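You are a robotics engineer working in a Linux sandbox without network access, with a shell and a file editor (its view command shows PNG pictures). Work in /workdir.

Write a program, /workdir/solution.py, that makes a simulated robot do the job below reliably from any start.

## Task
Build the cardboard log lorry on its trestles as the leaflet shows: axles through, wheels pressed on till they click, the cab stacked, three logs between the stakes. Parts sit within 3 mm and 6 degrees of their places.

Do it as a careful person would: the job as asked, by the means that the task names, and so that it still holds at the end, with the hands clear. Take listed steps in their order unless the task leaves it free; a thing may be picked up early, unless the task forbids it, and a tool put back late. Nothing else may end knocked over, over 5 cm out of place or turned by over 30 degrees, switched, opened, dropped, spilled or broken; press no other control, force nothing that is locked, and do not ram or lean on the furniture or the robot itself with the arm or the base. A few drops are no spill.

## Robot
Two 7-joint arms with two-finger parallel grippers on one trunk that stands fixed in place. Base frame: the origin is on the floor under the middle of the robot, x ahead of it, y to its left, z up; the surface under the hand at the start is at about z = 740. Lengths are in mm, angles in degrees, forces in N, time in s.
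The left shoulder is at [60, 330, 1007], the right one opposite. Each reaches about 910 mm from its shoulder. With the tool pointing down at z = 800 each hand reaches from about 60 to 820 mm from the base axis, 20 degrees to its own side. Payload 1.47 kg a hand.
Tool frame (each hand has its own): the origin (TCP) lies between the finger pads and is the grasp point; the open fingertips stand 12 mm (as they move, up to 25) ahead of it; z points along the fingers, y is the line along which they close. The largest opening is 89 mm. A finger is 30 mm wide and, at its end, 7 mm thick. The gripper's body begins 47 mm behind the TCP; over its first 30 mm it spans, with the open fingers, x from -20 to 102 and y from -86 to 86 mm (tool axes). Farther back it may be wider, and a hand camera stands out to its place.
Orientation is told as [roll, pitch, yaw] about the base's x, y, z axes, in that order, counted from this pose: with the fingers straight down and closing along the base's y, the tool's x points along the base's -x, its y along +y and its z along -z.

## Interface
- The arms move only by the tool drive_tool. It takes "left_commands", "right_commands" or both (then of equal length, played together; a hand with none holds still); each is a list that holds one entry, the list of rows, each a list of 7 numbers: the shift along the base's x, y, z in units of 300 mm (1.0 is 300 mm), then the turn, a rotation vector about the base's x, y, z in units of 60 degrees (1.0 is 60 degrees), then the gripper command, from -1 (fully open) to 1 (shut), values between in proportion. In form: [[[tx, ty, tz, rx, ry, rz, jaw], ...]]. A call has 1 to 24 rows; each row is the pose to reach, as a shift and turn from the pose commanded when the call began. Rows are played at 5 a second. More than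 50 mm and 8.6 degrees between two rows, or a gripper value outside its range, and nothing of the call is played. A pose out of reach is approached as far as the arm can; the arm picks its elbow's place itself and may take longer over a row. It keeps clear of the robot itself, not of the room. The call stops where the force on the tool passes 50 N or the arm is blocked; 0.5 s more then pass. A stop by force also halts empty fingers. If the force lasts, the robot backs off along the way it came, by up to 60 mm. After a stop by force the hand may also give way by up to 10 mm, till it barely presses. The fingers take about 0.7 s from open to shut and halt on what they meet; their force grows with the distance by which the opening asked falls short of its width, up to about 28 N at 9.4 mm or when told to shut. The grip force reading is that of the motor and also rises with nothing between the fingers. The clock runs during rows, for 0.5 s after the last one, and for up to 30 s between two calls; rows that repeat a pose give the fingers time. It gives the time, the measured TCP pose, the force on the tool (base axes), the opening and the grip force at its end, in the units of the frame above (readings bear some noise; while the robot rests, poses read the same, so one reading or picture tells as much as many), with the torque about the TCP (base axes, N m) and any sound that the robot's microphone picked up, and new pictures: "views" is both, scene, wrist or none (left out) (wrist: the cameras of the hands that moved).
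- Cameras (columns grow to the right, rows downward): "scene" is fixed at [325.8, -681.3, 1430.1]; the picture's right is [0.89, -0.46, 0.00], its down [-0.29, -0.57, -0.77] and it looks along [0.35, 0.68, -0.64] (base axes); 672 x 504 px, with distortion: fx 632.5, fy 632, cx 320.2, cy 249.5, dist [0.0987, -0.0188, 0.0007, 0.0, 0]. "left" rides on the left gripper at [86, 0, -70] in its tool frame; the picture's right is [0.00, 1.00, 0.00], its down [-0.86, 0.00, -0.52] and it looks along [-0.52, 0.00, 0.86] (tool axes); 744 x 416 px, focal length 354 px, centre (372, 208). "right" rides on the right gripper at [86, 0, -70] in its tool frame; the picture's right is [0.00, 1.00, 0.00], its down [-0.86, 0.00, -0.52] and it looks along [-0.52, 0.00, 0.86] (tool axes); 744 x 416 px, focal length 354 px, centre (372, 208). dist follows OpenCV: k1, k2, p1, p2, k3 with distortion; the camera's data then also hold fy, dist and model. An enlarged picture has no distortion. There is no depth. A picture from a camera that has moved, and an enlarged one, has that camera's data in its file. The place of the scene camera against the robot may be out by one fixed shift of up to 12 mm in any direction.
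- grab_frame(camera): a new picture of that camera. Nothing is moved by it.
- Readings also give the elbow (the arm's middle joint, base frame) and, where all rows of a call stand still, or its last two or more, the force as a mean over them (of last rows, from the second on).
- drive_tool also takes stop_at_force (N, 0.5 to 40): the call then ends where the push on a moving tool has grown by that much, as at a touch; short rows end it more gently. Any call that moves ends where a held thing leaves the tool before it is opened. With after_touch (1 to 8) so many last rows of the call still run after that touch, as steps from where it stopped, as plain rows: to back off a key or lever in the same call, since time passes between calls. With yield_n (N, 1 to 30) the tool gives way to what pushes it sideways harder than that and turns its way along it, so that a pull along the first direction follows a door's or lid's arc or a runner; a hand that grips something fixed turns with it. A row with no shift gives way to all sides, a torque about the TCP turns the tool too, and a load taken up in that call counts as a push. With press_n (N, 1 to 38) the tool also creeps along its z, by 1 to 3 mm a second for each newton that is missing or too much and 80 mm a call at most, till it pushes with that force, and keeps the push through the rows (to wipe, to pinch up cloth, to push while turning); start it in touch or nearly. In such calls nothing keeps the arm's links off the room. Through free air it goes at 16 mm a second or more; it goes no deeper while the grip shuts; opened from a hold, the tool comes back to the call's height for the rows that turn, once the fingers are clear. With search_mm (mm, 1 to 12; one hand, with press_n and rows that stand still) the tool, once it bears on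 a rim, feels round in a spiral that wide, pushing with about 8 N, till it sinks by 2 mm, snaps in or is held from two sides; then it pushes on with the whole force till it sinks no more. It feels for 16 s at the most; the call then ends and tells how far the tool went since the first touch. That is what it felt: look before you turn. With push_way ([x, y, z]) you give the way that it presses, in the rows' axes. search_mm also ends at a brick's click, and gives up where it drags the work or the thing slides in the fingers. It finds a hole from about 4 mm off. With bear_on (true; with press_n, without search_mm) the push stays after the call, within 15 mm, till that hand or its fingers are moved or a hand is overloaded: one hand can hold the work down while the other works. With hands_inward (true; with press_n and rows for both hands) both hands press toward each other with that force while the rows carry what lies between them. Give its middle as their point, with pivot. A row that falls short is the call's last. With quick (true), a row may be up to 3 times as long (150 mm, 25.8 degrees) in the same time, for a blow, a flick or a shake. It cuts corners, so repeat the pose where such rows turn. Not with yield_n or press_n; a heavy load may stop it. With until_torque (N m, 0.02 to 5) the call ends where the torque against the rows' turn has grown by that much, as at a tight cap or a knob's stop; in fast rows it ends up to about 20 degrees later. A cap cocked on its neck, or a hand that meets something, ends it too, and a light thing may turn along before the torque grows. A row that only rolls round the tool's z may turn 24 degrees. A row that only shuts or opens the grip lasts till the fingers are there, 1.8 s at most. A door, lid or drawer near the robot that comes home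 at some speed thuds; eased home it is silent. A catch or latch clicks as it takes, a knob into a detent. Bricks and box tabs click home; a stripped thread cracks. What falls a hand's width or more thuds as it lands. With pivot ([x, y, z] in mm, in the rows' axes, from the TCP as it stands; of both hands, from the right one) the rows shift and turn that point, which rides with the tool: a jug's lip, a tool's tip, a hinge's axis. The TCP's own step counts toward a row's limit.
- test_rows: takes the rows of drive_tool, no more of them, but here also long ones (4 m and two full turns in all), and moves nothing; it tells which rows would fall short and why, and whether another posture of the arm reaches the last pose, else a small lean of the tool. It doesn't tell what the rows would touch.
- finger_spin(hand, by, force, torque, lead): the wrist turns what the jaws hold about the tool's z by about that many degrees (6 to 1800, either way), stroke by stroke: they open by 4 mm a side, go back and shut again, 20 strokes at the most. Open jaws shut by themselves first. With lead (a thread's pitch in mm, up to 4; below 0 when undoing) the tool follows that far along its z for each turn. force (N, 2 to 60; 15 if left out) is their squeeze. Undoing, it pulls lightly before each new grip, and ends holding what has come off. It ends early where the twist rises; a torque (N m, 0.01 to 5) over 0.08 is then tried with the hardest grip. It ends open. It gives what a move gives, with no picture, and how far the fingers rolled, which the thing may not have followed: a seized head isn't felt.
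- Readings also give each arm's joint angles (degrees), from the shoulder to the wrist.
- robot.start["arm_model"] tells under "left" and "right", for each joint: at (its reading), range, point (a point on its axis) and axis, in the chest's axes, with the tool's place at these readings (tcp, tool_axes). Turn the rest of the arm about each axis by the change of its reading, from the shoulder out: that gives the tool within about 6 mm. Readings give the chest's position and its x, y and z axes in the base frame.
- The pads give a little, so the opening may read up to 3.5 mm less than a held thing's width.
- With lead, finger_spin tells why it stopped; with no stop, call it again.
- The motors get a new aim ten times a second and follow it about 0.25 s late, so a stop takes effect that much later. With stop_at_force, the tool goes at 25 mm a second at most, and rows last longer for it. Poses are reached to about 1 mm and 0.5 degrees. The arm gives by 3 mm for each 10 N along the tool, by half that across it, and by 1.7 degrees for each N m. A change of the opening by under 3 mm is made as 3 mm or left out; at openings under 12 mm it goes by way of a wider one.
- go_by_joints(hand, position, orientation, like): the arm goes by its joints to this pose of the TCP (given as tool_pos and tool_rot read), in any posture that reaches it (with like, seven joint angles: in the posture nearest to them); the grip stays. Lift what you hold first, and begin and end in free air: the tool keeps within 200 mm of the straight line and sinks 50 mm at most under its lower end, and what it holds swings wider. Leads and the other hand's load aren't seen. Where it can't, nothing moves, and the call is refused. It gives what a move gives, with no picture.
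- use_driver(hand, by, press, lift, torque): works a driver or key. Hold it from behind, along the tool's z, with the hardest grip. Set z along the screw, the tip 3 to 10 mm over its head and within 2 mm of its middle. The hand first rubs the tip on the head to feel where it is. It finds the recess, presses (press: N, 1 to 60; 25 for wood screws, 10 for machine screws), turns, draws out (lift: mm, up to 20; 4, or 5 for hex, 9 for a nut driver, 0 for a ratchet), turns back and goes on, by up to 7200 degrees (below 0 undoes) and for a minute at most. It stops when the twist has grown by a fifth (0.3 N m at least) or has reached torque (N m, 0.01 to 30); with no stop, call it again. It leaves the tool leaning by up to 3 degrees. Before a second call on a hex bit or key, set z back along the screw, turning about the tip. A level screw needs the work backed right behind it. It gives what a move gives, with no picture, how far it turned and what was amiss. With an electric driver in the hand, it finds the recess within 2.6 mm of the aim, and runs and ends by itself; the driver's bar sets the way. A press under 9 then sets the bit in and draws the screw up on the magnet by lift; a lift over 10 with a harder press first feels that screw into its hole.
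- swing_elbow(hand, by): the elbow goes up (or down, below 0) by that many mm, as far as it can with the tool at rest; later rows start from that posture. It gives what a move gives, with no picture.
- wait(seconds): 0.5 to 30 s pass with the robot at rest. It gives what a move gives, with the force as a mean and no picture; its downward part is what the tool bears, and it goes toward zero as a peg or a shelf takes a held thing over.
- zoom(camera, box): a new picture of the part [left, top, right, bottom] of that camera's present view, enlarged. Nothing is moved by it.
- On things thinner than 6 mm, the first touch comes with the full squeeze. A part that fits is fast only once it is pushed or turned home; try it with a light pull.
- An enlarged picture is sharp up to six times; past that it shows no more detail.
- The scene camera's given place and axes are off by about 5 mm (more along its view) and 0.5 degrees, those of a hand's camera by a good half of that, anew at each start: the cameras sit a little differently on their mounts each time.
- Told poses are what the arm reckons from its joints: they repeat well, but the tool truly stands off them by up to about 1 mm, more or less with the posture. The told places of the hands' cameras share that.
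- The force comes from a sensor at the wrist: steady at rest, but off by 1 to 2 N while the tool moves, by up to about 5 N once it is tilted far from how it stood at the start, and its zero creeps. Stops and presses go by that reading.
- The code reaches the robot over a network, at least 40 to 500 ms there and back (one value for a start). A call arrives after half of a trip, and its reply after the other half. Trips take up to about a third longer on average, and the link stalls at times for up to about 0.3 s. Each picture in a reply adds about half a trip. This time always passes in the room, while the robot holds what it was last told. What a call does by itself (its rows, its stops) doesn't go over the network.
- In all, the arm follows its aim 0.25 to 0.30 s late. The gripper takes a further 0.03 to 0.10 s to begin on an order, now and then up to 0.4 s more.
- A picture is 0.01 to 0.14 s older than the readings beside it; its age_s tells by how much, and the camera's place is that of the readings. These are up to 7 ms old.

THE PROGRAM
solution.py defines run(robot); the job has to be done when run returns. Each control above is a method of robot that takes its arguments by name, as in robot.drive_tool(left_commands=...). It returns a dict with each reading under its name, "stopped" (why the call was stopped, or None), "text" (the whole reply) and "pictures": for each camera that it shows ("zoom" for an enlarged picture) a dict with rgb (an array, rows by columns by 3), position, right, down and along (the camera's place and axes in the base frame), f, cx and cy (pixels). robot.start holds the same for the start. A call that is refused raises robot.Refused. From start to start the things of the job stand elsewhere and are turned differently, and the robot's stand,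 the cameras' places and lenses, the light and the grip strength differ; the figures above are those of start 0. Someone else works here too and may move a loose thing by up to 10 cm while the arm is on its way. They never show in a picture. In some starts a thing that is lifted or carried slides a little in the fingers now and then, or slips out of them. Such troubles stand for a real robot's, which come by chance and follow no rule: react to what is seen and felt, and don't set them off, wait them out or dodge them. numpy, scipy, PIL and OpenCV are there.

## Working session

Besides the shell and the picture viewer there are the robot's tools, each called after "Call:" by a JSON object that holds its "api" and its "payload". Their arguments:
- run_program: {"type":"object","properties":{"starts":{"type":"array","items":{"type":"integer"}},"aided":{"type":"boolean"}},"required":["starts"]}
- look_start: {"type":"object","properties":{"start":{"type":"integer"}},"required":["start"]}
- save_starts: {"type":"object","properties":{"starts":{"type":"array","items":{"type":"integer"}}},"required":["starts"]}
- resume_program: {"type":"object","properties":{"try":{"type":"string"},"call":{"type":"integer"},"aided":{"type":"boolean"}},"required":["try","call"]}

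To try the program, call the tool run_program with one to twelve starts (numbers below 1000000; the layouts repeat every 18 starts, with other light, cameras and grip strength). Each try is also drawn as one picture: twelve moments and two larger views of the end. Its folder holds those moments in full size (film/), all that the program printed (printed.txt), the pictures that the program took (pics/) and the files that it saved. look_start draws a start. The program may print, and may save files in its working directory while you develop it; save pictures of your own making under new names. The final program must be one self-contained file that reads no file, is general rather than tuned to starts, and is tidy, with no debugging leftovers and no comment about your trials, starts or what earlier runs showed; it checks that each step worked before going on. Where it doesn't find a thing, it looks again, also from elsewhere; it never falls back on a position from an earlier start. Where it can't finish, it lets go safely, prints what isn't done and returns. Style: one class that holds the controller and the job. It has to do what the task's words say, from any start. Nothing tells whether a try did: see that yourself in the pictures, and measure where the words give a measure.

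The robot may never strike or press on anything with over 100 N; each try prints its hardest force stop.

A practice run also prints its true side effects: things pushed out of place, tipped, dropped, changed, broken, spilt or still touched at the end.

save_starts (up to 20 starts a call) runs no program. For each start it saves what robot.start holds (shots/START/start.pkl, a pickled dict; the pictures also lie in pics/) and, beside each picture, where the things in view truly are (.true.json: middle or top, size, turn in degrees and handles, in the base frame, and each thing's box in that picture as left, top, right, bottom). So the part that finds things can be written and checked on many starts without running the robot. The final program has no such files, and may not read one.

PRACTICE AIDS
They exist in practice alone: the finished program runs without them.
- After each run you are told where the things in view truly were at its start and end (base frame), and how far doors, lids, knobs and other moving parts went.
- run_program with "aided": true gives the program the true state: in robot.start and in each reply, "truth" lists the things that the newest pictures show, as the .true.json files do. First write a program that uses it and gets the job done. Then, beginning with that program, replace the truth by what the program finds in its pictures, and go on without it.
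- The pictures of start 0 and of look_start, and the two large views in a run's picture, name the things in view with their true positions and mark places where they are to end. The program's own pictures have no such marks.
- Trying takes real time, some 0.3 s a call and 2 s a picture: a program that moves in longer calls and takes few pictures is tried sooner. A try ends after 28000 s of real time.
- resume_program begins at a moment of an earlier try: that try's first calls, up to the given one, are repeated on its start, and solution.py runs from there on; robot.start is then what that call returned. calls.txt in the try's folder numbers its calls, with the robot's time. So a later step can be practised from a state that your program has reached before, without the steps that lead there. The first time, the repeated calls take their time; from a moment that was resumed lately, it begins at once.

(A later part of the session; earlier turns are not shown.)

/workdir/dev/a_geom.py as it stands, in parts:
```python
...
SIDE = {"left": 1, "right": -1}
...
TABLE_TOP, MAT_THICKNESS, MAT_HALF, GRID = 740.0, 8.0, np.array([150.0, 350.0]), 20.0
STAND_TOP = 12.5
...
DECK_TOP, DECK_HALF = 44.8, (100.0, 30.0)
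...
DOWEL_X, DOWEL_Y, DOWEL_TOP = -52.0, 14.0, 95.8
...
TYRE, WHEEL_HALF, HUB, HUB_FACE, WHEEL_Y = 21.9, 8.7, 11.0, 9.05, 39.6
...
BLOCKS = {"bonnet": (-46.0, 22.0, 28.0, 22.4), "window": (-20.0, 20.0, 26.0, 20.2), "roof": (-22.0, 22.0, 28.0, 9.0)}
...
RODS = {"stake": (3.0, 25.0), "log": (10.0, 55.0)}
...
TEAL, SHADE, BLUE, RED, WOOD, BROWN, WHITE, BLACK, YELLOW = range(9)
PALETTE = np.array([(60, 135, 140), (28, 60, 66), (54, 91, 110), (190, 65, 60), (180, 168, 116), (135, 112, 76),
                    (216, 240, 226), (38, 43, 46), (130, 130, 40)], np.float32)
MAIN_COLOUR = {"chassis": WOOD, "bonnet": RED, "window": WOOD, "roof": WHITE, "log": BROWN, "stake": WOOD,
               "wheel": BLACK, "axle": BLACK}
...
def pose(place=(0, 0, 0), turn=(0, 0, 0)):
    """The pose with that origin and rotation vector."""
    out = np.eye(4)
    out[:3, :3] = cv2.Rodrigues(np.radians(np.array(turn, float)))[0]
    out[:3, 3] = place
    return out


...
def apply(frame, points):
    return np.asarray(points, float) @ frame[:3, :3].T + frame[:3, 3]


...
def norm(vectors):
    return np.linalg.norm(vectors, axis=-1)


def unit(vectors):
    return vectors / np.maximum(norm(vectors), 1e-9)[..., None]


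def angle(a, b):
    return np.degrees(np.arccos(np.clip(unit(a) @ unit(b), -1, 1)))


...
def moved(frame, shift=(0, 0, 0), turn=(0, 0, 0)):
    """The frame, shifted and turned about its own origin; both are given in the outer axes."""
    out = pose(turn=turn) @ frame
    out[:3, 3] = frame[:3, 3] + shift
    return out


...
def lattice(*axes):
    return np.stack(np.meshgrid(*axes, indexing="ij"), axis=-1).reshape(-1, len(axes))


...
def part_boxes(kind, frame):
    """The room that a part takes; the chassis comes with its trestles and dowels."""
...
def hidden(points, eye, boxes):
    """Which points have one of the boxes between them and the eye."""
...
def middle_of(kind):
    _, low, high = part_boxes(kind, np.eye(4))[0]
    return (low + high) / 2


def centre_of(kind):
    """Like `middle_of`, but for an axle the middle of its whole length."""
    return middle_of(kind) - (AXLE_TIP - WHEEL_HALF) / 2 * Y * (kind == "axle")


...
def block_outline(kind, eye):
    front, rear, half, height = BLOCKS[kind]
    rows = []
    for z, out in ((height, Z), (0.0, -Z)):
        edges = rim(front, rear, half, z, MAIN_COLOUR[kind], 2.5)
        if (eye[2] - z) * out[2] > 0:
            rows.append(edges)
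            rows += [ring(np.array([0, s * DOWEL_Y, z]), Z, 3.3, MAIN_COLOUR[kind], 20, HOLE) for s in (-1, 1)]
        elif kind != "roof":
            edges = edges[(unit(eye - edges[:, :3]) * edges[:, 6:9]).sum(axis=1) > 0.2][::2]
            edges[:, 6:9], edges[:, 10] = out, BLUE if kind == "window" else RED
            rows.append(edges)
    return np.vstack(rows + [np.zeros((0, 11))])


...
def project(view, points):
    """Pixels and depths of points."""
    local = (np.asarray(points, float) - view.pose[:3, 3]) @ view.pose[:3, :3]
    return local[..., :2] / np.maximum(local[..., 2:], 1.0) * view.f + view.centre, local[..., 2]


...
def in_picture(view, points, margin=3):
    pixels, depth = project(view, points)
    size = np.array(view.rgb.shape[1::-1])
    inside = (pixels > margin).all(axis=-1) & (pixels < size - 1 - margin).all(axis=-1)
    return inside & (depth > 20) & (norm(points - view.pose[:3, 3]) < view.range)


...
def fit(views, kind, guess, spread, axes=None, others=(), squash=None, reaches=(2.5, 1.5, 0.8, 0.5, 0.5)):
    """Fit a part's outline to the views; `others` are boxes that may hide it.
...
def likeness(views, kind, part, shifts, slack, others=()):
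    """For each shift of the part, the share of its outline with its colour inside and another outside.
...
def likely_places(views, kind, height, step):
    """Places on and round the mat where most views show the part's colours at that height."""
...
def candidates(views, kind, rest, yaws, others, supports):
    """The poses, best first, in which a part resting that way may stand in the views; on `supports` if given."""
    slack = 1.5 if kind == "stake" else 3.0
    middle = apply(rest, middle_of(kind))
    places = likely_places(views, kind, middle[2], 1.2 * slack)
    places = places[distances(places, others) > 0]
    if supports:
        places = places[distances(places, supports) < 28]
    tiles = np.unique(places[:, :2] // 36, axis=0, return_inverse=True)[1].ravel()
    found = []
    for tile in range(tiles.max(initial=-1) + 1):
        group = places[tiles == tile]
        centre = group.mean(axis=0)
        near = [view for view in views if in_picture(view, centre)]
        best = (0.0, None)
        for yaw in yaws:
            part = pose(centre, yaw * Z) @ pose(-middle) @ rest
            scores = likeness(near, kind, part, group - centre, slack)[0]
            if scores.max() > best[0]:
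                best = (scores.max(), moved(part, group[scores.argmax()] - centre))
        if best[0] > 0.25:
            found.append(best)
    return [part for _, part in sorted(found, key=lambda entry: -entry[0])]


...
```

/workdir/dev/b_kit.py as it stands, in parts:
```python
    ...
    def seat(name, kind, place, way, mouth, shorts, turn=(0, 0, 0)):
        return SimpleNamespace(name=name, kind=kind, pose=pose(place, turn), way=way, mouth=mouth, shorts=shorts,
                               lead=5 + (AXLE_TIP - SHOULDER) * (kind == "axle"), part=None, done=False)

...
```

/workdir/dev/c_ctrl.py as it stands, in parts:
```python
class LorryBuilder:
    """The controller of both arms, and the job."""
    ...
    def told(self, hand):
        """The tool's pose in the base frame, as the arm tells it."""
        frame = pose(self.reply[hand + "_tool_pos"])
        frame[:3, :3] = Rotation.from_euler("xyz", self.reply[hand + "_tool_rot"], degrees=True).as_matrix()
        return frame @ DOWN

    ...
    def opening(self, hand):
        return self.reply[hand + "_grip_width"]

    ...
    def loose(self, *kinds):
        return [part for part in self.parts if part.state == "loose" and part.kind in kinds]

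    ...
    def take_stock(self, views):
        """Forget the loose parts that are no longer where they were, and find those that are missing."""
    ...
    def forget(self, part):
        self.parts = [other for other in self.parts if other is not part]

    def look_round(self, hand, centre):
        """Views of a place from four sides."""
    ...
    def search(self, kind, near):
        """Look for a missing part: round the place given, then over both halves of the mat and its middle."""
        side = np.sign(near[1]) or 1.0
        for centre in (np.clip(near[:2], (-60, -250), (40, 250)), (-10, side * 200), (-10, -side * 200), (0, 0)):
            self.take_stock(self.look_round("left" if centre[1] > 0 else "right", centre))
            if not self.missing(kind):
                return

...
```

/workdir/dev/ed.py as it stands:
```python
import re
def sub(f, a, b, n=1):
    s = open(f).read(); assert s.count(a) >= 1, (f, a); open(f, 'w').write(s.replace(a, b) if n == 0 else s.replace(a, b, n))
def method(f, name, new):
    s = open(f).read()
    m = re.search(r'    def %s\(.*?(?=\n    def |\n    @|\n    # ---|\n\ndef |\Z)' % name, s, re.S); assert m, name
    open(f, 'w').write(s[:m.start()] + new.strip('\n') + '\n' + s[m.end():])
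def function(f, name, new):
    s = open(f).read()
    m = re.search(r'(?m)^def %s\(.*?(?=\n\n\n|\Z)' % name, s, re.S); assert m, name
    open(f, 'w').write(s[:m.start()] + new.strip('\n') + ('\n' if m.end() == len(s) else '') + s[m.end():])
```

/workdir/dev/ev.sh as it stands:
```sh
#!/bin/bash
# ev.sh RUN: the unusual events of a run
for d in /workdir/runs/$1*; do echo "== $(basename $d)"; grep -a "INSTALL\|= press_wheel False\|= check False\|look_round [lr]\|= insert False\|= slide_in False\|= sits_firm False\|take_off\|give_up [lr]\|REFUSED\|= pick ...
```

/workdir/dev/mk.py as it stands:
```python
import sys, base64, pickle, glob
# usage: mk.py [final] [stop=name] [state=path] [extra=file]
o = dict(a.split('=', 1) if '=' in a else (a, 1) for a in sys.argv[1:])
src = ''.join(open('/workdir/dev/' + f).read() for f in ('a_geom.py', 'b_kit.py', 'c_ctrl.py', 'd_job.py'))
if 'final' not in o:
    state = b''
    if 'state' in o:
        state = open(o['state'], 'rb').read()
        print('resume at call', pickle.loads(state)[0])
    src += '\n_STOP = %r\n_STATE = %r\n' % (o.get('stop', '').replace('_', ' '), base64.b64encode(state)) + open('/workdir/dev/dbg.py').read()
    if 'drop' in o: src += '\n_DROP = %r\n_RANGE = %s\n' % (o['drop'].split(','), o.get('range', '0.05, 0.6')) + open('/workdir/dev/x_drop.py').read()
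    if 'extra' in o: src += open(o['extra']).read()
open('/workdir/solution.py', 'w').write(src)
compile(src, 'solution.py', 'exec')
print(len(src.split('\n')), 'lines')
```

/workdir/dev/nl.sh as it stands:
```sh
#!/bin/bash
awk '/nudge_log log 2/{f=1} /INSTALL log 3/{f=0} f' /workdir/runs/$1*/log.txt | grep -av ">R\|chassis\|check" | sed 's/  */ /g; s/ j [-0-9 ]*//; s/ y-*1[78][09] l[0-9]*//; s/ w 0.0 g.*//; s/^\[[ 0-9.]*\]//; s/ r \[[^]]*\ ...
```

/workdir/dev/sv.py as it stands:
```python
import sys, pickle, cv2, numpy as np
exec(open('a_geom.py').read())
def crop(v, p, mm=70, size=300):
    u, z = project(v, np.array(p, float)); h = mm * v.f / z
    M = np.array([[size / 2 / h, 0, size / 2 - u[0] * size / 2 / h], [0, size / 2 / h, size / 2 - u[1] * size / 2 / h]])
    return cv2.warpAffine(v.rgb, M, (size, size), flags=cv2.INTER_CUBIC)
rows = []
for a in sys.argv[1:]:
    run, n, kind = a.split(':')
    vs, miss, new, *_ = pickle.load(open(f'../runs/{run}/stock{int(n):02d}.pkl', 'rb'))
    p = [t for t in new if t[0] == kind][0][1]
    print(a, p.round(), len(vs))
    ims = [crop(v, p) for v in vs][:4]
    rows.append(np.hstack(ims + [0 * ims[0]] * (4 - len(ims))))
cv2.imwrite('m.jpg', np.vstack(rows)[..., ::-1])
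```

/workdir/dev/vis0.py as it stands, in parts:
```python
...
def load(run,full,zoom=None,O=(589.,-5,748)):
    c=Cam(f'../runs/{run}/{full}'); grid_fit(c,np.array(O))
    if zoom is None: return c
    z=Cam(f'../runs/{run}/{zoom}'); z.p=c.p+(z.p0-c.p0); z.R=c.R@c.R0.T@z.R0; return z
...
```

```bash
cd /workdir/dev; W=400 ./ev.sh 047; ls ../runs/*/stock*.pkl | wc -l; ls ../runs/*/stock*.pkl | cut -d/ -f3 | cut -c1-3 | uniq -c; nproc; awk '/INSTALL roof/{f=1} /INSTALL stake 1/{f=0} f' ../runs/047_start81/log.txt | sed 's/  */ /g; s/ j [-0-9 ]*//' | cut -c1-170 | head -50
```

```text
== 047_start81

21 # front axle: 21 set_aside bonnet[ 86. -99.7 -0.2] plan(right 1.0 w68 room | 28 put_back right | 
92 # front wheel: 114 = insert False | 114 give_up right front wheel | 114 put_back right | 119 search wheel [ -8.58 -123.13 29.79] | 119 look_round right [ -8.58 -123.13] | 129 = look_round list4 | 

202
    134 024
     68 026
2
[ 262 418.9] ==== INSTALL roof
[ 262 418.9] pick roof[ -69.8 -269.8 8.3] plan(right 1.1 w44 room 7.3 pick y-90 l2 put y-90 l0)
[ 263 423.5] >R13 [ -69.62 -269.76 76.7 ] y-90 l2 err [-0.8 -0.58 -0.29] F [-0.5 -0.5 -0.2] w 88.8 g 0.2
[ 265 423.5] fit#38 roof at [ -69.97 -270.13 8.16] d [-0.19 -0.34 -0.11] r [ 1.13 -0.53 0.14] q 1.00 n 118
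[ 266 424.8] >R1 [ -68.7 -269.92 59.06] y-90 l1 err [-0.17 -0.47 0.48] F [ 0. -0.1 -0.2] w 52.8 g 0.0
[ 267 426.5] >R5 [ -69.93 -269.77 33.26] y-90 l1 err [-0.36 -0.21 -0.56] F [-0.2 -0.5 0.2] w 52.8 g 0.1.0 
[ 268 428.0] >R1 [ -69.73 -269.67 33.56] y-90 l1 err [-0.16 -0.11 -0.26] F [-0.4 -0.4 0.2] w 44.1 g 16.6
[ 269 429.7] >R5 [ -69.41 -269.64 51.36] y-90 l1 err [ 0.16 -0.08 -0.46] F [-0.5 -0.4 -0.2] w 44.1 g 16.3.0 
[ 269 429.7] = pick True cpu 0.3
[ 269 429.7] insert right roof
[ 270 432.9] >R11 [-28.31 0.94 132.65] y-90 l0 err [-0.76 -0.13 -0.12] F [-0.5 -0.5 -0.2] w 44.1 g 16.7
[ 270 432.9] vantage left roof [-27.6 0.7 107.7] list2 [ 62.3 157.9 240.9] [] list0
[ 270 432.9] = vantage [ 62.1 158.3 236.2] cpu 0.1
[ 271 433.8] >L1 [ 62.14 158.03 235.15] y-120 l24 err [-0. -0.26 -1.09] F [-0.1 -0.2 -0.2] w 88.8 g 0.1
[ 271 433.8] measure right
[ 275 433.8] fit#39 held roof at [-26.99 0.37 107.8 ] d [0.21 0.18 0.24] r [-0.4 0.07 0.1 ] q 1.00 n 179 0.4s
[ 275 433.8] fit#40 chassis at [24.6 0.28 -0.08] d [ 0.16 -0.11 -0.08] r [-0.23 -0.02 0.1 ] q 0.91 n 354
[ 275 433.8] = measure list2 cpu 0.8
[ 275 433.8] slide_in right [-27.4 0.8 113.2] [0. 0. 1.] 7.90 5.00
[ 276 436.0] >R1 [-27.11 0.49 129.95] y-90 l1 err [-0.53 -0.57 0.07] F [-0.1 -0.7 -0.2] w 44.1 g 16.7.0 
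[ 277 436.9] >R1 [-26.71 0.69 126.75] y-90 l1 err [ 0.21 -0.71 -0.24] F [-0.5 -0.2 -0.2] w 44.1 g 16.7.0 
[ 278 437.7] >R1 [-27.61 0.88 123.55] y-90 l1 err [-0.33 -0.57 -0.6 ] F [-0.6 -0.3 0.1] w 44.1 g 16.5.0 
[ 279 439.8] >R7 [-27.51 0.88 115.75] y-90 l1 err [-0.29 -0.53 -0.57] F [-0.5 -0.4 0. ] w 44.1 g 16.4.0 
[ 280 440.6] >R1 [-27.51 0.98 113.75] y-90 l1 err [-0.29 -0.42 0.33] F [-0.6 -0.2 0.2] w 44.1 g 16.8.0 
[ 280 440.6] = slide_in True cpu 0.0
[ 280 440.6] let_go right fitted
[ 281 442.0] >R1 [-27.51 0.98 113.85] y-89 l1 err [-0.29 -0.42 0.43] F [-0.5 -0.1 0.2] w 46.5 g 0.1
[ 282 443.6] >R5 [-27.2 0.9 155.15] y-89 l1 err [ 0.02 -0.61 -0.27] F [-0.6 -0.2 -0.4] w 46.5 g 0.0
[ 282 443.6] = insert True cpu 1.2
[ 282 443.6] check right roof
[ 284 443.6] fit#41 chassis at [24.67 0.35 -0.05] d [ 0.07 0.07 -0.05] r [-0.22 -0.04 -0.01] q 0.89 n 345
[ 286 443.6] fit#42 roof at [-27.53 0.5 86.75] d [-0.14 -0.16 -0.57] r [0.17 0.18 0.38] q 1.00 n 236
[ 286 443.6] offset roof [-0.14 -0.16 -0.57] 0.61 mm 0.5 deg
[ 286 443.6] = check True cpu 0.5
```

```bash
cd /workdir/runs/046_start81; ls film; python - <<'EOF'
import cv2, numpy as np, glob
f = sorted(glob.glob('film/*'))
im = cv2.imread([x for x in f if 'png' in x or 'jpg' in x][11]); print(im.shape)
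h, w = im.shape[:2]
a = cv2.resize(im[int(.28*h):int(.45*h), int(.40*w):int(.57*w)], (600, 450), interpolation=cv2.INTER_CUBIC)
b = [cv2.resize(cv2.imread('pics/%s.png' % n), (804, 450)) for n in ('311_right',)]
cv2.imwrite('/workdir/dev/m.jpg', np.hstack([a] + b))
EOF
```

```text
00_0s.png
01_29s.png
02_77s.png
03_101s.png
04_129s.png
05_151s.png
06_192s.png
07_225s.png
08_284s.png
09_350s.png
10_413s.png
11_512s.png
(400, 640, 3)
```

View /workdir/dev/m.jpg

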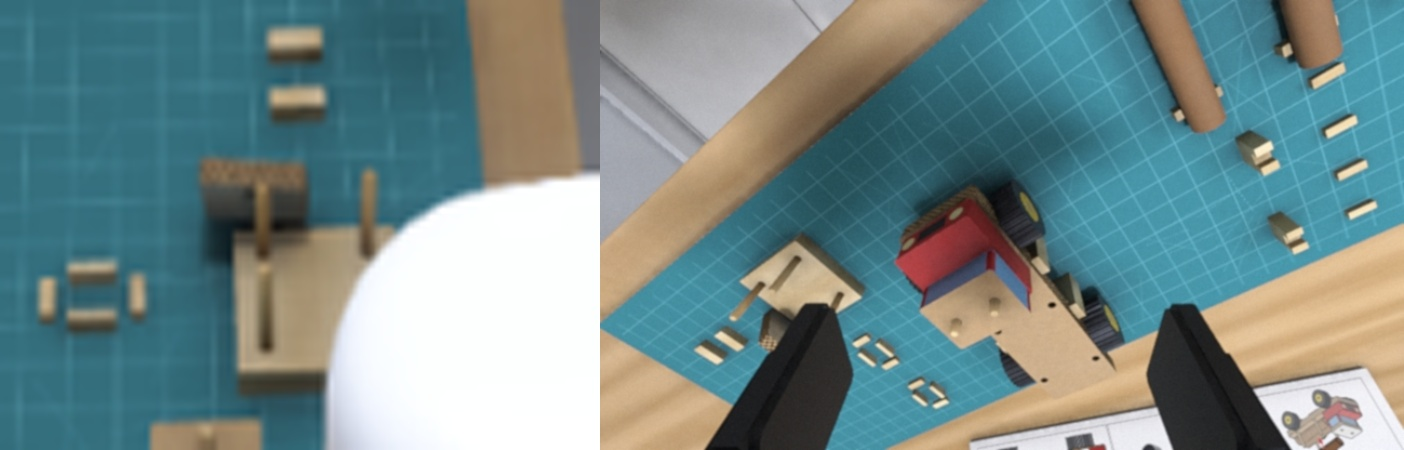

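```bash
cd /workdir/dev; ls /tmp/*.pkl 2>/dev/null | head; cat > e34.py <<'EOF'
from ed import *
function('a_geom.py', 'resting_poses', '''
def tipped(kind, turn):
    """The pose of a part that is turned by that rotation vector, with its lowest edge on the ground."""
    _, low, high = part_boxes(kind, np.eye(4))[0]
    return pose(abs(pose(turn=turn)[2, :3]) @ (high - low) / 2 * Z, turn) @ pose(-middle_of(kind))


def resting_poses(kind):
    """The ways in which a part can rest on level ground, the likelier first, each with its distinct yaws."""
    half, full = np.arange(0, 180, 6), np.arange(0, 360, 6)
    if kind == "chassis":
        return [(np.eye(4), full)]
    if kind == "axle":
        return [(pose(TYRE * Z), full), (pose(23 * Z, 13.7 * X), full), (tipped(kind, -90 * X), [0])]
    if kind == "wheel":
        return [(pose(TYRE * Z), half), (tipped(kind, 90 * X), [0])]
    if kind in RODS:
        rests = [(pose(1.15 * RODS[kind][0] * Z), np.arange(0, 180, 4)), (tipped(kind, 90 * X), [0])]
        return rests if kind == "log" else rests[::-1]
    if kind == "roof":
        return [(pose(8 * Z), half)] + [(tipped(kind, turn), half) for turn in (0 * X, 90 * Y, 90 * X)]
    return [(tipped(kind, turn), full if kind == "bonnet" or turn.any() else half)
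            for turn in (0 * X, 90 * X, 90 * Y, -90 * Y)]
''')
function('a_geom.py', 'perching_poses', '''
def perching_poses(kind):
    """Like `resting_poses`, for a part that has fallen on other things and lies on them or leans against them."""
    heights = (STAND_TOP, DECK_TOP) if kind == "stake" else (STAND_TOP, 24, 35, DECK_TOP, 56, 67, 80, 92)
    lying = [(moved(rest, height * Z), yaws) for height in heights for rest, yaws in resting_poses(kind)[:2]]
    yaws = np.arange(0, 360, 6)
    if kind in BLOCKS:
        leaning = [tipped(kind, tilt * axis) for tilt in (20, 43, 66) for axis in (Y, X)]
        leaning += [pose(height * Z, 20 * axis) for height in (DECK_TOP + 10, DOWEL_TOP - 2) for axis in (Y, X)]
        return lying + [(rest, yaws) for rest in leaning]
    tilts = {"wheel": (30, 60), "axle": (-25, 35)}.get(kind, (18, 35, 55))
    return [(tipped(kind, tilt * X), yaws) for tilt in tilts] + lying
''')
EOF
cp a_geom.py /tmp/geom_old.py; python e34.py
cat > x_81.py <<'EOF'

_i2 = LorryBuilder.install
def _install2(self, seat):
    if seat.name == 'roof':
        self.aim = {h: self.told(h) for h in SIDE}
        self.gap = {h: self.opening(h) for h in SIDE}
        self.handled.add('roof')
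        for p in self.loose('roof'): self.forget(p)
        self.search('roof', np.array([-50, -135, 0.]))
    return _i2(self, seat)
LorryBuilder.install = _install2
EOF
python mk.py state=../runs/047_start81/state_roof.pkl extra=x_81.py stop=stake_2
nohup python t_stock.py /tmp/geom_old.py /tmp/res_old.pkl '024*/stock*.pkl' '026*/stock*.pkl' > /tmp/res_old.txt 2>&1 &
```

```text
/tmp/after.pkl
/tmp/before.pkl
/tmp/f2.pkl
/tmp/h5.pkl
/tmp/n.pkl
resume at call 262
1938 lines
```

Call:
{"api": "resume_program", "payload": {"try": "046_start81", "call": 239}}

```text
start 81: the program ran to its end; ended at 660 s after 84 calls; force stops 0; side effects: none; picture: runs/048_start81/film.png
truly, at the start (base frame, mm): wheel axle middle [609.0, 197.0, 770.0], turned -91.0 degrees; wheel axle middle [684.0, 197.0, 770.0], turned -91.0 degrees; bonnet middle [680.0, -94.0, 759.0], turned 154.0 degrees; window block middle [460.0, -33.0, 758.0], turned 83.0 degrees; cab roof middle [519.0, -275.0, 760.0], turned -90.0 degrees; stake middle [537.0, -130.0, 773.0], turned -90.0 degrees; stake middle [537.0, -174.0, 773.0], turned -90.0 degrees; stake middle [493.0, -130.0, 773.0], turned -90.0 degrees; stake middle [493.0, -174.0, 773.0], turned -90.0 degrees; log middle [517.0, 295.0, 761.0], turned -90.0 degrees; log middle [517.0, 230.0, 761.0], turned -90.0 degrees; log middle [517.0, 165.0, 761.0], turned -90.0 degrees; wheel middle [609.0, -164.0, 770.0], turned 78.0 degrees; wheel middle [684.0, -164.0, 770.0], turned 78.0 degrees; lorry chassis middle [614.0, -5.0, 803.0], turned -90.0 degrees; lorry board middle [589.0, -5.0, 763.0], turned -90.0 degrees
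truly, at the end (base frame, mm): wheel axle middle [676.0, -6.0, 771.0], turned 179.0 degrees; wheel axle middle [552.0, -4.0, 771.0], turned 179.0 degrees; bonnet middle [550.0, -4.0, 804.0], turned -90.0 degrees; window block middle [562.0, -4.0, 825.0], turned 90.0 degrees; cab roof middle [540.0, -192.0, 774.0], turned -95.0 degrees; stake middle [537.0, -130.0, 773.0], turned -90.0 degrees; stake middle [537.0, -172.0, 773.0], turned -90.0 degrees; stake middle [493.0, -174.0, 773.0], turned -90.0 degrees; log middle [517.0, 295.0, 761.0], turned -90.0 degrees; log middle [517.0, 230.0, 761.0], turned -90.0 degrees; log middle [517.0, 165.0, 761.0], turned -90.0 degrees; wheel middle [675.0, -45.0, 771.0], turned 179.0 degrees; lorry chassis middle [614.0, -5.0, 803.0], turned -91.0 degrees; lorry board middle [589.0, -5.0, 763.0], turned -90.0 degrees
Stopped: no roof was found
Not done: roof, stake 1, stake 2, stake 3, stake 4, log 1, log 2, log 3
```

```bash
cd /workdir/dev; grep -a "find\|locate\|search" ../runs/048_start81/log.txt | cut -c1-160 | head -20; cat t_f3.py | head -40
```

```text
[ 263  378.0] search roof [ -50. -135.    0.]
[ 272  395.1]   find roof 14.6s []
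[ 282  428.1]   find roof 15.0s []
[ 292  462.4]   find roof 12.7s []
[ 296  485.8]     locate right True [1.56 0.31 0.55] [ 0.06  0.02 -0.06]
[ 302  496.4]   find roof 15.7s []
[ 302  496.4] = search None cpu 62.8
[ 302  496.4] search roof [-27.55   0.69  87.26]
[ 312  533.5]   find roof 16.2s []
[ 322  568.4]   find roof 12.9s []
[ 333  602.7]   find roof 14.3s []
[ 343  636.2]   find roof 15.4s []
[ 343  636.2] = search None cpu 63.9
import pickle, sys
exec(open('sv.py').read().split('rows = []')[0])
res = pickle.load(open('/tmp/f2.pkl', 'rb'))
rows = []
for a, out, t in res:
    run, n, kind = a.split(':')
    vs, miss, new, chassis, parts, *_ = pickle.load(open(f'../runs/024_start{run}/stock{int(n):02d}.pkl', 'rb'))
    sc = lambda o: o[1] * o[2] * o[3] / (o[3] + 40)
    for o in sorted([o for o in out if o[4] > 10 and sc(o) > 0.38], key=lambda o: -sc(o))[:2]:
        print(a, 'r%d %.2f n%d' % (o[0], sc(o), o[3]), o[5].round(), 'tilt %.0f' % angle(o[6][:3, 1], Z))
        ims = []
        for v in vs:
            im = SimpleNamespace(**v.__dict__); im.rgb = v.rgb.copy()
            for u in visible_outline(v, kind, o[6])[1]: im.rgb[int(u[1]), int(u[0])] = (255, 0, 255)
            ims.append(crop(im, o[5], 45, 170))
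        rows.append(np.hstack(ims + [0 * ims[0]] * (4 - len(ims))))
rows += [0 * rows[0]] * (len(rows) % 2)
cv2.imwrite('m.jpg', np.vstack([np.hstack(rows[k:k + 2]) for k in range(0, len(rows), 2)])[..., ::-1])
```

```bash
cd /workdir/dev; cat > x_81b.py <<'EOF'

_i2 = LorryBuilder.install
def _install2(self, seat):
    if seat.name == 'roof':
        self.aim = {h: self.told(h) for h in SIDE}
        self.gap = {h: self.opening(h) for h in SIDE}
        self.handled.add('roof')
        for p in self.loose('roof'): self.forget(p)
        self.take_stock(self.look_round('right', np.array([-50, -135.])))
        self.take_stock(self.look_round('right', np.array([-10, -200.])))
        raise RuntimeError('stop')
LorryBuilder.install = _install2
EOF
python mk.py state=../runs/047_start81/state_roof.pkl drop=none extra=x_81b.py
```

```text
resume at call 262
2011 lines
```

Call:
{"api": "resume_program", "payload": {"try": "046_start81", "call": 239, "aided": true}}

```text
start 81: the program ran to its end; ended at 451 s after 23 calls; force stops 0; side effects: none; picture: runs/049_start81/film.png
truly, at the start (base frame, mm): wheel axle middle [609.0, 197.0, 770.0], turned -91.0 degrees; wheel axle middle [684.0, 197.0, 770.0], turned -91.0 degrees; bonnet middle [680.0, -94.0, 759.0], turned 154.0 degrees; window block middle [460.0, -33.0, 758.0], turned 83.0 degrees; cab roof middle [519.0, -275.0, 760.0], turned -90.0 degrees; stake middle [537.0, -130.0, 773.0], turned -90.0 degrees; stake middle [537.0, -174.0, 773.0], turned -90.0 degrees; stake middle [493.0, -130.0, 773.0], turned -90.0 degrees; stake middle [493.0, -174.0, 773.0], turned -90.0 degrees; log middle [517.0, 295.0, 761.0], turned -90.0 degrees; log middle [517.0, 230.0, 761.0],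 turned -90.0 degrees; log middle [517.0, 165.0, 761.0], turned -90.0 degrees; wheel middle [609.0, -164.0, 770.0], turned 78.0 degrees; wheel middle [684.0, -164.0, 770.0], turned 78.0 degrees; lorry chassis middle [614.0, -5.0, 803.0], turned -90.0 degrees; lorry board middle [589.0, -5.0, 763.0], turned -90.0 degrees
truly, at the end (base frame, mm): wheel axle middle [676.0, -6.0, 771.0], turned 179.0 degrees; wheel axle middle [552.0, -4.0, 771.0], turned 179.0 degrees; bonnet middle [550.0, -4.0, 804.0], turned -90.0 degrees; window block middle [562.0, -4.0, 825.0], turned 90.0 degrees; cab roof middle [540.0, -192.0, 774.0], turned -95.0 degrees; stake middle [537.0, -130.0, 773.0], turned -90.0 degrees; stake middle [537.0, -172.0, 773.0], turned -90.0 degrees; stake middle [493.0, -130.0, 773.0], turned -90.0 degrees; stake middle [493.0, -174.0, 773.0], turned -90.0 degrees; log middle [517.0, 295.0, 761.0], turned -90.0 degrees; log middle [517.0, 230.0, 761.0], turned -90.0 degrees; log middle [517.0, 165.0, 761.0], turned -90.0 degrees; wheel middle [675.0, -45.0, 771.0], turned 179.0 degrees; lorry chassis middle [614.0, -5.0, 803.0], turned -91.0 degrees; lorry board middle [589.0, -5.0, 763.0], turned -90.0 degrees
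Stopped: stop
Not done: roof, stake 1, stake 2, stake 3, stake 4, log 1, log 2, log 3
```

```bash
cd /workdir/dev; grep -a "TRUE" ../runs/049_start81/log.txt | cut -c1-200; cat > t_r.py <<'EOF'
import pickle, sys
exec(open('a_geom.py').read()); exec(open('b_kit.py').read())
np.set_printoptions(precision=1, suppress=True)
vs, miss, new, chassis, parts, holders, world = pickle.load(open(sys.argv[1], 'rb'))
for v in vs: v.rgb = v.rgb.astype(np.float32)
things = [s for p in [chassis] + parts if p.state != 'held' for s in part_boxes(p.kind, p.pose)]
kind = sys.argv[2]; P = [t[1] for t in new if t[0] == kind][0]
for k, (rest, yaws) in enumerate(resting_poses(kind) + perching_poses(kind)):
    mid = apply(rest, middle_of(kind))
    pl = likely_places(vs, kind, mid[2], 3.6)
    if abs(mid[2] - P[2]) > 12: continue
    print(k, 'z %.0f tilt %.0f' % (mid[2], angle(rest[:3, 2], Z)), 'places', len(pl), 'nearest %.1f' % (norm(pl - P).min() if len(pl) else 999))
    for g in candidates(vs, kind, rest, yaws, things, ())[:3]:
        part, share, _ = fit(vs, kind, g, (8, 8, 6, 8, 8, 8), others=things, reaches=(6, 4, 3, 2, 1.2, 0.8))
        (score,), points = likeness(vs, kind, part, np.zeros((1, 3)), 1.5, things)
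        print('    ', apply(part, centre_of(kind)) - P, 'tilt %.0f share %.2f score %.2f n %d merit %.2f' % (angle(part[:3, 2], Z), share, score, points, score * share * points / (points + 40)))
ims = []
for v in vs:
    u = project(v, P)[0].astype(int); sl = np.s_[max(u[1]-50,0):u[1]+50, max(u[0]-50,0):u[0]+50]
    ims.append(np.vstack([cv2.resize(a[sl].clip(0, 255).astype(np.uint8), (300, 300), interpolation=cv2.INTER_NEAREST) for a in (v.rgb, PALETTE[v.colours])]))
cv2.imwrite('m.jpg', np.hstack(ims)[..., ::-1])
EOF
python t_r.py ../runs/049_start81/stock01.pkl roof
```

```text
[ 272  395.2] TRUE ['roof'] [('roof', [-49.0, -187.0, 26.0], -95.0, 57)]
[ 282  428.3] TRUE ['roof'] [('roof', [-50.0, -188.0, 26.0], -95.0, 57)]
2 z 22 tilt 90 places 745 nearest 135.2
     [266.4  61.6  -5.7] tilt 98 share 0.44 score 0.53 n 236 merit 0.20
     [-166.5  159.1   -7.2] tilt 86 share 0.14 score 0.20 n 280 merit 0.03
     [-143.8 -147.1   -4.2] tilt 90 share 0.31 score 0.50 n 242 merit 0.13
3 z 28 tilt 90 places 722 nearest 131.3
     [-174.4  160.3    3.1] tilt 90 share 0.22 score 0.28 n 216 merit 0.05
     [-160.3 -141.3    3.2] tilt 89 share 0.24 score 0.32 n 252 merit 0.07
     [-159.8   47.3    4.4] tilt 90 share 0.28 score 0.37 n 310 merit 0.09
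4 z 25 tilt 0 places 763 nearest 131.3
     [248.   46.5   0.1] tilt 5 share 0.19 score 0.45 n 262 merit 0.08
     [243.   41.4  -0.2] tilt 1 share 0.22 score 0.35 n 284 merit 0.07
     [-136.   154.6    0.8] tilt 3 share 0.17 score 0.27 n 396 merit 0.04
5 z 17 tilt 0 places 779 nearest 139.1
     [269.7  17.5 -10.5] tilt 1 share 0.29 score 0.44 n 176 merit 0.11
     [261.6   8.7  -8.2] tilt 5 share 0.23 score 0.42 n 194 merit 0.08
     [256.   66.3 -12.3] tilt 4 share 0.32 score 0.42 n 268 merit 0.12
6 z 36 tilt 0 places 705 nearest 124.4
     [-129.9  166.8    9.5] tilt 4 share 0.28 score 0.25 n 414 merit 0.06
     [-167.3   35.5    8.9] tilt 3 share 0.22 score 0.34 n 328 merit 0.07
     [-129.6  168.5    7.7] tilt 1 share 0.32 score 0.26 n 408 merit 0.07
7 z 28 tilt 0 places 726 nearest 127.7
     [-143.6  159.     2.7] tilt 8 share 0.17 score 0.27 n 362 merit 0.04
     [244.8  58.8   1.3] tilt 2 share 0.21 score 0.33 n 270 merit 0.06
     [239.6  38.8   4.9] tilt 5 share 0.23 score 0.30 n 262 merit 0.06
22 z 18 tilt 43 places 793 nearest 135.8
     [272.6  75.1 -11.3] tilt 45 share 0.44 score 0.57 n 132 merit 0.19
     [246.1  42.7  -8.4] tilt 42 share 0.30 score 0.66 n 354 merit 0.17
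     [243.9  32.1  -8.4] tilt 44 share 0.27 score 0.60 n 354 merit 0.14
23 z 22 tilt 43 places 756 nearest 135.2
     [246.9  56.3  -3.1] tilt 44 share 0.29 score 0.51 n 212 merit 0.13
     [240.5  44.9  -5.2] tilt 43 share 0.27 score 0.56 n 354 merit 0.14
     [-163.5  119.9   -4.9] tilt 44 share 0.06 score 0.15 n 298 merit 0.01
24 z 22 tilt 66 places 747 nearest 135.2
     [260.   60.2  -8.1] tilt 63 share 0.35 score 0.62 n 292 merit 0.19
     [254.3  19.4  -5. ] tilt 62 share 0.21 score 0.57 n 292 merit 0.10
     [270.4  69.9  -1.5] tilt 67 share 0.21 score 0.38 n 156 merit 0.07
25 z 27 tilt 66 places 712 nearest 131.3
     [257.9  62.   -2.1] tilt 65 share 0.33 score 0.57 n 292 merit 0.16
     [244.9  25.7  -1.7] tilt 62 share 0.39 score 0.60 n 324 merit 0.21
     [-151.4 -141.3    3.8] tilt 70 share 0.29 score 0.37 n 262 merit 0.09
```

View /workdir/dev/m.jpg

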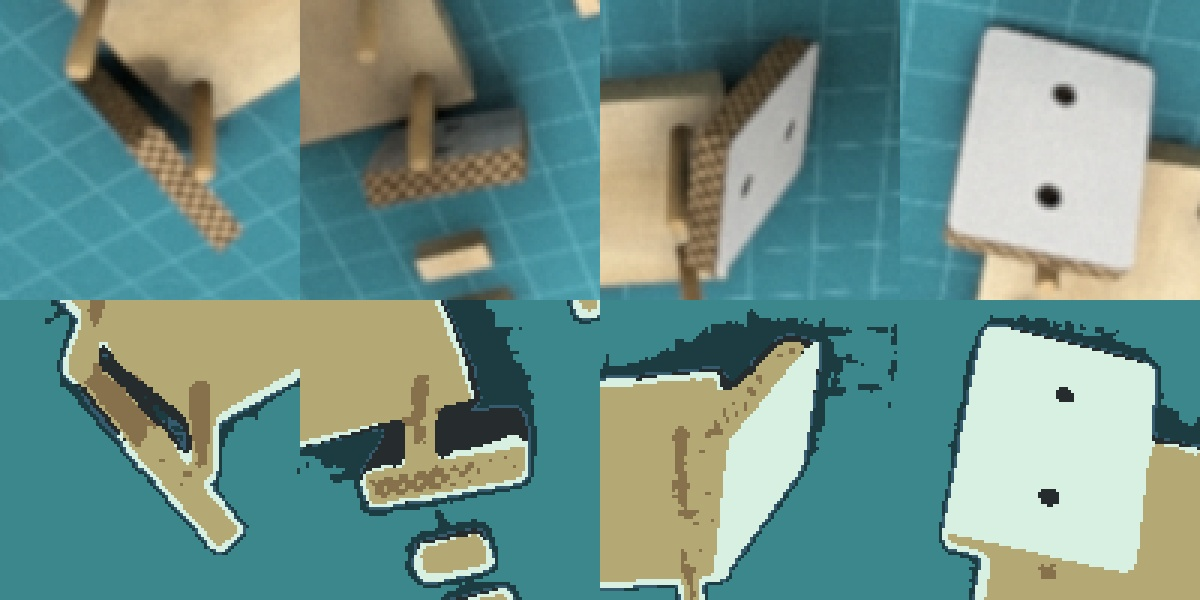

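```bash
cd /workdir/dev; cat > e35.py <<'EOF'
from ed import *
function('a_geom.py', 'likely_places', '''
def likely_places(views, kind, rest, step):
    """Places on and round the mat where most views show the colours of a part that rests in this way."""
    xs, ys = (np.arange(-half, half, step) for half in MAT_HALF + (-20 if kind == "chassis" else 70))
    places = lattice(xs, ys, apply(rest, [middle_of(kind)])[:, 2])
    _, low, high = part_boxes(kind, np.eye(4))[0]
    own = {WOOD: [WOOD, BROWN], BLACK: [BLACK, YELLOW]}.get(MAIN_COLOUR[kind], [MAIN_COLOUR[kind]])
    width, token = (high - low)[:2].min(), None                       # a token is a colour that some view must show
    if kind == "window":
        own, token = own + [BLUE, RED], BLUE
    elif kind == "roof" and rest[2, 2] < 0.8:                         # cut edges and a shaded underside show, too
        own, token, width = own + [WOOD, BROWN, BLACK], WHITE, high[2]
    votes = sights = tokens = teal = 0
    for view in views:
        seen = in_picture(view, places)
        seen[seen] = ~hidden(places[seen], view.pose[:3, 3], view.blockers)
        shown = np.full(len(places), -1)
        shown[seen] = view.colours[tuple(project(view, places[seen])[0].round().astype(int).T[::-1])]
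        votes, sights = votes + np.isin(shown, own), sights + seen
        tokens, teal = tokens + (shown == token), teal + (shown == TEAL)

    def around(values, size):
        return cv2.blur(values.reshape(len(xs), len(ys)).astype(np.float32), (int(size / step) | 1,) * 2).ravel()

    likely = around((votes >= 0.6 * sights) & (sights >= 2), 0.6 * width) > 0.75
    if token:
        likely &= around(around(tokens > 0, 10) > 0.8, 70 if kind == "window" else 12) > 1e-4
    if kind != "window" and WOOD in own:
        likely &= around(teal > 0, 120) > 0.02
    return places[likely]
''')
sub('a_geom.py', "likely_places(views, kind, middle[2], 1.2 * slack)", "likely_places(views, kind, rest, 1.2 * slack)")
sub('a_geom.py', "        if (eye[2] - z) * out[2] > 0:\n", "        if unit(eye - z * Z) @ out > 0.15:\n")
EOF
python e35.py; sed -i 's/likely_places(vs, kind, mid\[2\], 3.6)/likely_places(vs, kind, rest, 3.6)/; s/\[:3\]:$/[:2]:/' t_r.py; python t_r.py ../runs/049_start81/stock01.pkl roof | tail -12;  python t_r.py ../runs/049_start81/stock02.pkl roof | tail -12; cat /tmp/res_old.txt
```

```text
22 z 18 tilt 43 places 1759 nearest 8.1
     [243.6  57.1  -5.4] tilt 45 share 0.55 score 0.68 n 88 merit 0.26
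     [240.9  33.4  -7.9] tilt 46 share 0.55 score 0.72 n 118 merit 0.30
23 z 22 tilt 43 places 1895 nearest 4.2
     [239.   57.5  -5.1] tilt 42 share 0.35 score 0.70 n 96 merit 0.18
     [232.6  27.9  -4.2] tilt 42 share 0.29 score 0.43 n 236 merit 0.11
24 z 22 tilt 66 places 1846 nearest 4.6
     [-153.4 -145.9   -8.7] tilt 65 share 0.26 score 0.41 n 184 merit 0.09
     [-152.2 -119.4   -7.2] tilt 69 share 0.25 score 0.34 n 236 merit 0.07
25 z 27 tilt 66 places 2013 nearest 2.2
     [-151.4 -141.3    3.8] tilt 70 share 0.29 score 0.37 n 262 merit 0.09
     [239.9  27.5   2.7] tilt 65 share 0.39 score 0.48 n 196 merit 0.16
22 z 18 tilt 43 places 1685 nearest 8.1
     [251.1  61.2  -8.8] tilt 45 share 0.26 score 0.61 n 118 merit 0.12
     [253.3  25.5 -10.8] tilt 39 share 0.36 score 0.44 n 236 merit 0.13
23 z 22 tilt 43 places 1825 nearest 4.2
     [249.6  70.4  -4. ] tilt 44 share 0.30 score 0.61 n 118 merit 0.13
     [247.8  35.8  -3. ] tilt 44 share 0.38 score 0.57 n 118 merit 0.16
24 z 22 tilt 66 places 1808 nearest 4.7
     [240.4  31.6  -6.8] tilt 56 share 0.74 score 0.75 n 38 merit 0.27
     [251.1  43.3  -3.3] tilt 63 share 0.42 score 0.48 n 126 merit 0.15
25 z 27 tilt 66 places 1971 nearest 2.4
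     [ 0.3  0.6 -0.5] tilt 56 share 0.84 score 0.96 n 354 merit 0.73
     [254.4  59.2   1.3] tilt 66 share 0.00 score 0.55 n 118 merit 0.00
```

```bash
cd /workdir/dev; sed -i 's/\[:2\]:$/[:int(sys.argv[3])]:/' t_r.py; python t_r.py ../runs/049_start81/stock01.pkl roof 8 | tail -9; cat /tmp/res_old.txt; python - <<'EOF'
import pickle
for f in ('/tmp/after.pkl','/tmp/before.pkl'):
    try:
        res = pickle.load(open(f,'rb')); print(f, len(res), res[0])
    except Exception as e: print(f, e)
EOF
```

```text
25 z 27 tilt 66 places 2013 nearest 2.2
     [-151.4 -141.3    3.8] tilt 70 share 0.29 score 0.37 n 262 merit 0.09
     [239.9  27.5   2.7] tilt 65 share 0.39 score 0.48 n 196 merit 0.16
     [238.3   0.9  -0.2] tilt 64 share 0.16 score 0.30 n 300 merit 0.04
     [-138.8  228.5    1.4] tilt 66 share 0.26 score 0.37 n 68 merit 0.06
     [-0.1  0.1 -0.5] tilt 56 share 0.77 score 0.71 n 344 merit 0.49
     [-153.1 -106.6   -2.4] tilt 66 share 0.20 score 0.28 n 336 merit 0.05
     [-138.   167.     1.9] tilt 64 share 0.24 score 0.34 n 268 merit 0.07
     [-148.2   31.     0.5] tilt 66 share 0.15 score 0.32 n 164 merit 0.04
/tmp/after.pkl 68 ('026_start11/stock01.pkl', 'bonnet', 1, [0], 2)
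/tmp/before.pkl 68 ('026_start11/stock01.pkl', 'bonnet', 1, [0], 2)
```

```bash
cd /workdir/dev; python t_stock.py a_geom.py /tmp/r49.pkl '049*/stock*.pkl'; python -c "
import pickle; print(pickle.load(open('/tmp/r49.pkl','rb')))"; while pgrep -f geom_old >/dev/null; do sleep 5; done; cat /tmp/res_old.txt
```

```text
2 good 2 false 0 none 0 max t 31
[('049_start81/stock01.pkl', 'roof', 1, [1], 31), ('049_start81/stock02.pkl', 'roof', 1, [1], 30)]
Still running in the background as job /tmp/bash_jobs.1000/29f7b8b278b1 (pid 13200).
```

```bash
cd /workdir/dev; cat /tmp/res_old.txt; cp a_geom.py /tmp/geom_new.py; nohup python t_stock.py /tmp/geom_new.py /tmp/res_new.pkl '024*/stock*.pkl' '026*/stock*.pkl' > /tmp/res_new.txt 2>&1 &
cd /workdir/dev; cat > t_sum.py <<'EOF'
import pickle, sys, collections
res = pickle.load(open(sys.argv[1], 'rb'))
# group consecutive looks for the same lost part
groups = collections.OrderedDict()
for f, kind, ntrue, errs, t in res:
    vs = None
    _, miss, new, *_ = pickle.load(open('../runs/' + f, 'rb'))
    for tr in new:
        if tr[0] == kind:
            key = (f.split('/')[0], kind, tuple((tr[1] / 15).round().astype(int)))
            groups.setdefault(key, [tr, []])[1].append((f[-6:-4], errs))
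bad = [(k, v) for k, v in groups.items() if not any(e < 9 for _, errs in v[1] for e in errs)]
print(len(groups), 'lost parts,', len(bad), 'never found')
for k, (tr, l) in bad: print(k[0], k[1], tr[1].round().astype(int).tolist(), 'tilt', tr[3], l[:4])
EOF
python t_sum.py /tmp/res_old.pkl
```

```text
255 good 180 false 24 none 60 max t 65
106 lost parts, 2 never found
024_start3 roof [-53, -152, 54] tilt 0 [('12', [])]
024_start3 axle [97, 38, 21] tilt 90 [('33', [])]
```

```bash
cd /workdir/dev; python mk.py state=../runs/047_start81/state_roof.pkl extra=x_81.py stop=stake_3
```

```text
resume at call 262
1943 lines
```

Call:
{"api": "resume_program", "payload": {"try": "046_start81", "call": 239}}

```text
start 81: the program ran to its end; ended at 512 s after 85 calls; force stops 0; side effects: none; picture: runs/050_start81/film.png
truly, at the start (base frame, mm): wheel axle middle [609.0, 197.0, 770.0], turned -91.0 degrees; wheel axle middle [684.0, 197.0, 770.0], turned -91.0 degrees; bonnet middle [680.0, -94.0, 759.0], turned 154.0 degrees; window block middle [460.0, -33.0, 758.0], turned 83.0 degrees; cab roof middle [519.0, -275.0, 760.0], turned -90.0 degrees; stake middle [537.0, -130.0, 773.0], turned -90.0 degrees; stake middle [537.0, -174.0, 773.0], turned -90.0 degrees; stake middle [493.0, -130.0, 773.0], turned -90.0 degrees; stake middle [493.0, -174.0, 773.0], turned -90.0 degrees; log middle [517.0, 295.0, 761.0], turned -90.0 degrees; log middle [517.0, 230.0, 761.0], turned -90.0 degrees; log middle [517.0, 165.0, 761.0], turned -90.0 degrees; wheel middle [609.0, -164.0, 770.0], turned 78.0 degrees; wheel middle [684.0, -164.0, 770.0], turned 78.0 degrees; lorry chassis middle [614.0, -5.0, 803.0], turned -90.0 degrees; lorry board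 middle [589.0, -5.0, 763.0], turned -90.0 degrees
truly, at the end (base frame, mm): wheel axle middle [676.0, -6.0, 771.0], turned 179.0 degrees; wheel axle middle [552.0, -4.0, 771.0], turned 179.0 degrees; bonnet middle [550.0, -4.0, 804.0], turned -90.0 degrees; window block middle [562.0, -4.0, 825.0], turned 90.0 degrees; cab roof middle [562.0, -4.0, 839.0], turned -91.0 degrees; stake middle [618.0, 19.0, 807.0], turned -81.0 degrees; stake middle [537.0, -172.0, 773.0], turned -90.0 degrees; stake middle [686.0, 18.0, 807.0], turned -79.0 degrees; stake middle [493.0, -174.0, 773.0], turned -90.0 degrees; log middle [517.0, 295.0, 761.0], turned -90.0 degrees; log middle [517.0, 230.0, 761.0], turned -90.0 degrees; log middle [517.0, 165.0, 761.0], turned -90.0 degrees; wheel middle [551.0, -44.0, 771.0], turned 179.0 degrees; wheel middle [675.0, -45.0, 771.0], turned 179.0 degrees; lorry chassis middle [614.0, -5.0, 803.0], turned -91.0 degrees; lorry board middle [589.0, -5.0, 763.0], turned -90.0 degrees
Stopped: stop
Not done: stake 3, stake 4, log 1, log 2, log 3
```

```bash
cd /workdir/dev; awk '/search roof/{f=1} /INSTALL stake 1/{f=0} f' ../runs/050_start81/log.txt | grep -av ">L\|park" | sed 's/  */ /g; s/ j [-0-9 ]*//; s/ err \[[^]]*\]//' | cut -c1-150 | head -70
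```

```text
[ 263 378.0] search roof [ -50. -135. 0.]
[ 263 378.0] look_round right [ -50. -135.]
[ 265 385.4] >R8 [-127.54 -80.19 184.91] y-35 l0 F [-0.6 -0.6 0.1] w 88.8 g 0.2
[ 267 388.7] >R11 [-17.39 -45.48 184.5 ] y-110 l0 F [-0.6 -0.7 0.4] w 88.8 g 0.1
[ 269 391.9] >R11 [ 45.31 -143.58 183.9 ] y175 l0 F [-0.6 -0.6 -0.1] w 88.8 g 0.0
[ 271 395.2] >R11 [ -33.85 -228.28 184.57] y100 l0 F [-0.9 -0.2 -0.1] w 88.8 g 0.0
[ 272 395.2] = look_round list4 cpu 1.2
[ 272 395.2] find roof 28.5s [([-49.2, -183.2, 23.2], -4.5, 56.4)]
[ 272 395.2] = search None cpu 29.8
[ 272 395.2] ==== INSTALL roof
[ 272 395.2] pick roof[ -49.2 -183.2 23.2] plan(right 4.0 w44 room 8.5 pick y-95 l56 put y-90 l0)
[ 273 429.8] >R24 [ -50.38 -204.61 79.48] y-94 l57 F [-0.5 -0.4 0.1] w 88.8 g 0.0
[ 275 429.8] fit#1 roof at [ -48.53 -183.19 23.5 ] d [ 0.69 -0.02 0.34] r [ 0.34 -0.27 -0.56] q 1.00 n 118
[ 276 431.7] >R1 [ -50.03 -205.15 61.4 ] y-95 l57 F [-0.5 -0.4 0.2] w 52.8 g 0.0
[ 277 433.4] >R5 [ -50.42 -205.34 37.9 ] y-95 l57 F [-0.5 -0.2 -0.2] w 52.8 g 0.0.0 
[ 278 435.0] >R1 [ -50.92 -204.95 37.7 ] y-95 l57 F [-0.7 -0.5 0.1] w 44.1 g 17.0
[ 279 436.6] >R5 [ -50.73 -205.75 56. ] y-95 l57 F [-0.7 -0.4 -0.2] w 44.1 g 16.8.0 
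[ 279 436.6] = pick True cpu 0.4
[ 279 436.6] insert right roof
[ 280 439.8] >R12 [-27.71 1.31 133.47] y-90 l0 F [-0.8 -0.6 -0.3] w 44.1 g 16.6
[ 280 439.8] vantage left roof [-27.6 0.7 107.7] list2 [-89.9 309.8 200.1] [] list0
[ 280 439.8] = vantage [-206.3 31.1 236.2] cpu 0.1
[ 281 443.2] measure right
[ 285 443.2] fit#2 held roof at [-27.1 0.39 107.98] d [ 0.19 0.04 -1.22] r [ 0.01 0.2 -0.1 ] q 1.00 n 144 0.3s
[ 285 443.2] fit#3 chassis at [24.54 0.14 0.15] d [ 0.1 -0.26 0.15] r [-0.11 -0.11 -0.76] q 0.84 n 259
[ 285 443.2] = measure list2 cpu 0.8
[ 285 443.2] slide_in right [-27.7 0.9 113.2] [0. 0. 1.] 7.90 5.00
[ 286 445.6] >R1 [-27.63 1.42 130.05] y-91 l0 F [-0.6 0.1 -0.4] w 44.1 g 16.9.0 
[ 287 446.5] >R1 [-27.73 0.72 127.75] y-91 l0 F [-0.7 -0.5 -0.2] w 44.1 g 16.8.0 
[ 288 447.3] >R1 [-28.12 0.72 123.75] y-91 l0 F [-0.5 -0.3 0.1] w 44.1 g 17.0.0 
[ 289 449.4] >R7 [-27.52 0.82 115.95] y-91 l0 F [-0.6 -0.7 0.1] w 44.1 g 16.4.0 
[ 290 450.2] >R1 [-27.62 0.72 113.15] y-91 l0 F [-0.4 -0.4 -0.1] w 44.1 g 16.4.0 
[ 290 450.2] = slide_in True cpu 0.0
[ 290 450.2] let_go right fitted
[ 291 451.6] >R1 [-27.52 0.73 113.35] y-91 l0 F [-0.6 -0.4 0.1] w 46.8 g 0.0
[ 292 453.2] >R5 [-27.74 1.02 156.05] y-91 l0 F [-0.5 -0. -0.1] w 46.8 g 0.0
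[ 292 453.2] = insert True cpu 1.2
[ 292 453.2] check right roof
[ 294 453.2] fit#4 chassis at [24.7 0.07 0.08] d [ 0.16 -0.07 0.08] r [-0.1 -0.05 -0.02] q 0.83 n 279
[ 296 453.2] fit#5 roof at [-27.2 0.96 86.64] d [ 0.16 -0.01 -0.8 ] r [ 0.08 -0.14 0.09] q 0.80 n 189
[ 296 453.2] offset roof [ 0.16 -0.01 -0.8 ] 0.81 mm 0.2 deg
[ 296 453.2] = check True cpu 0.6
```

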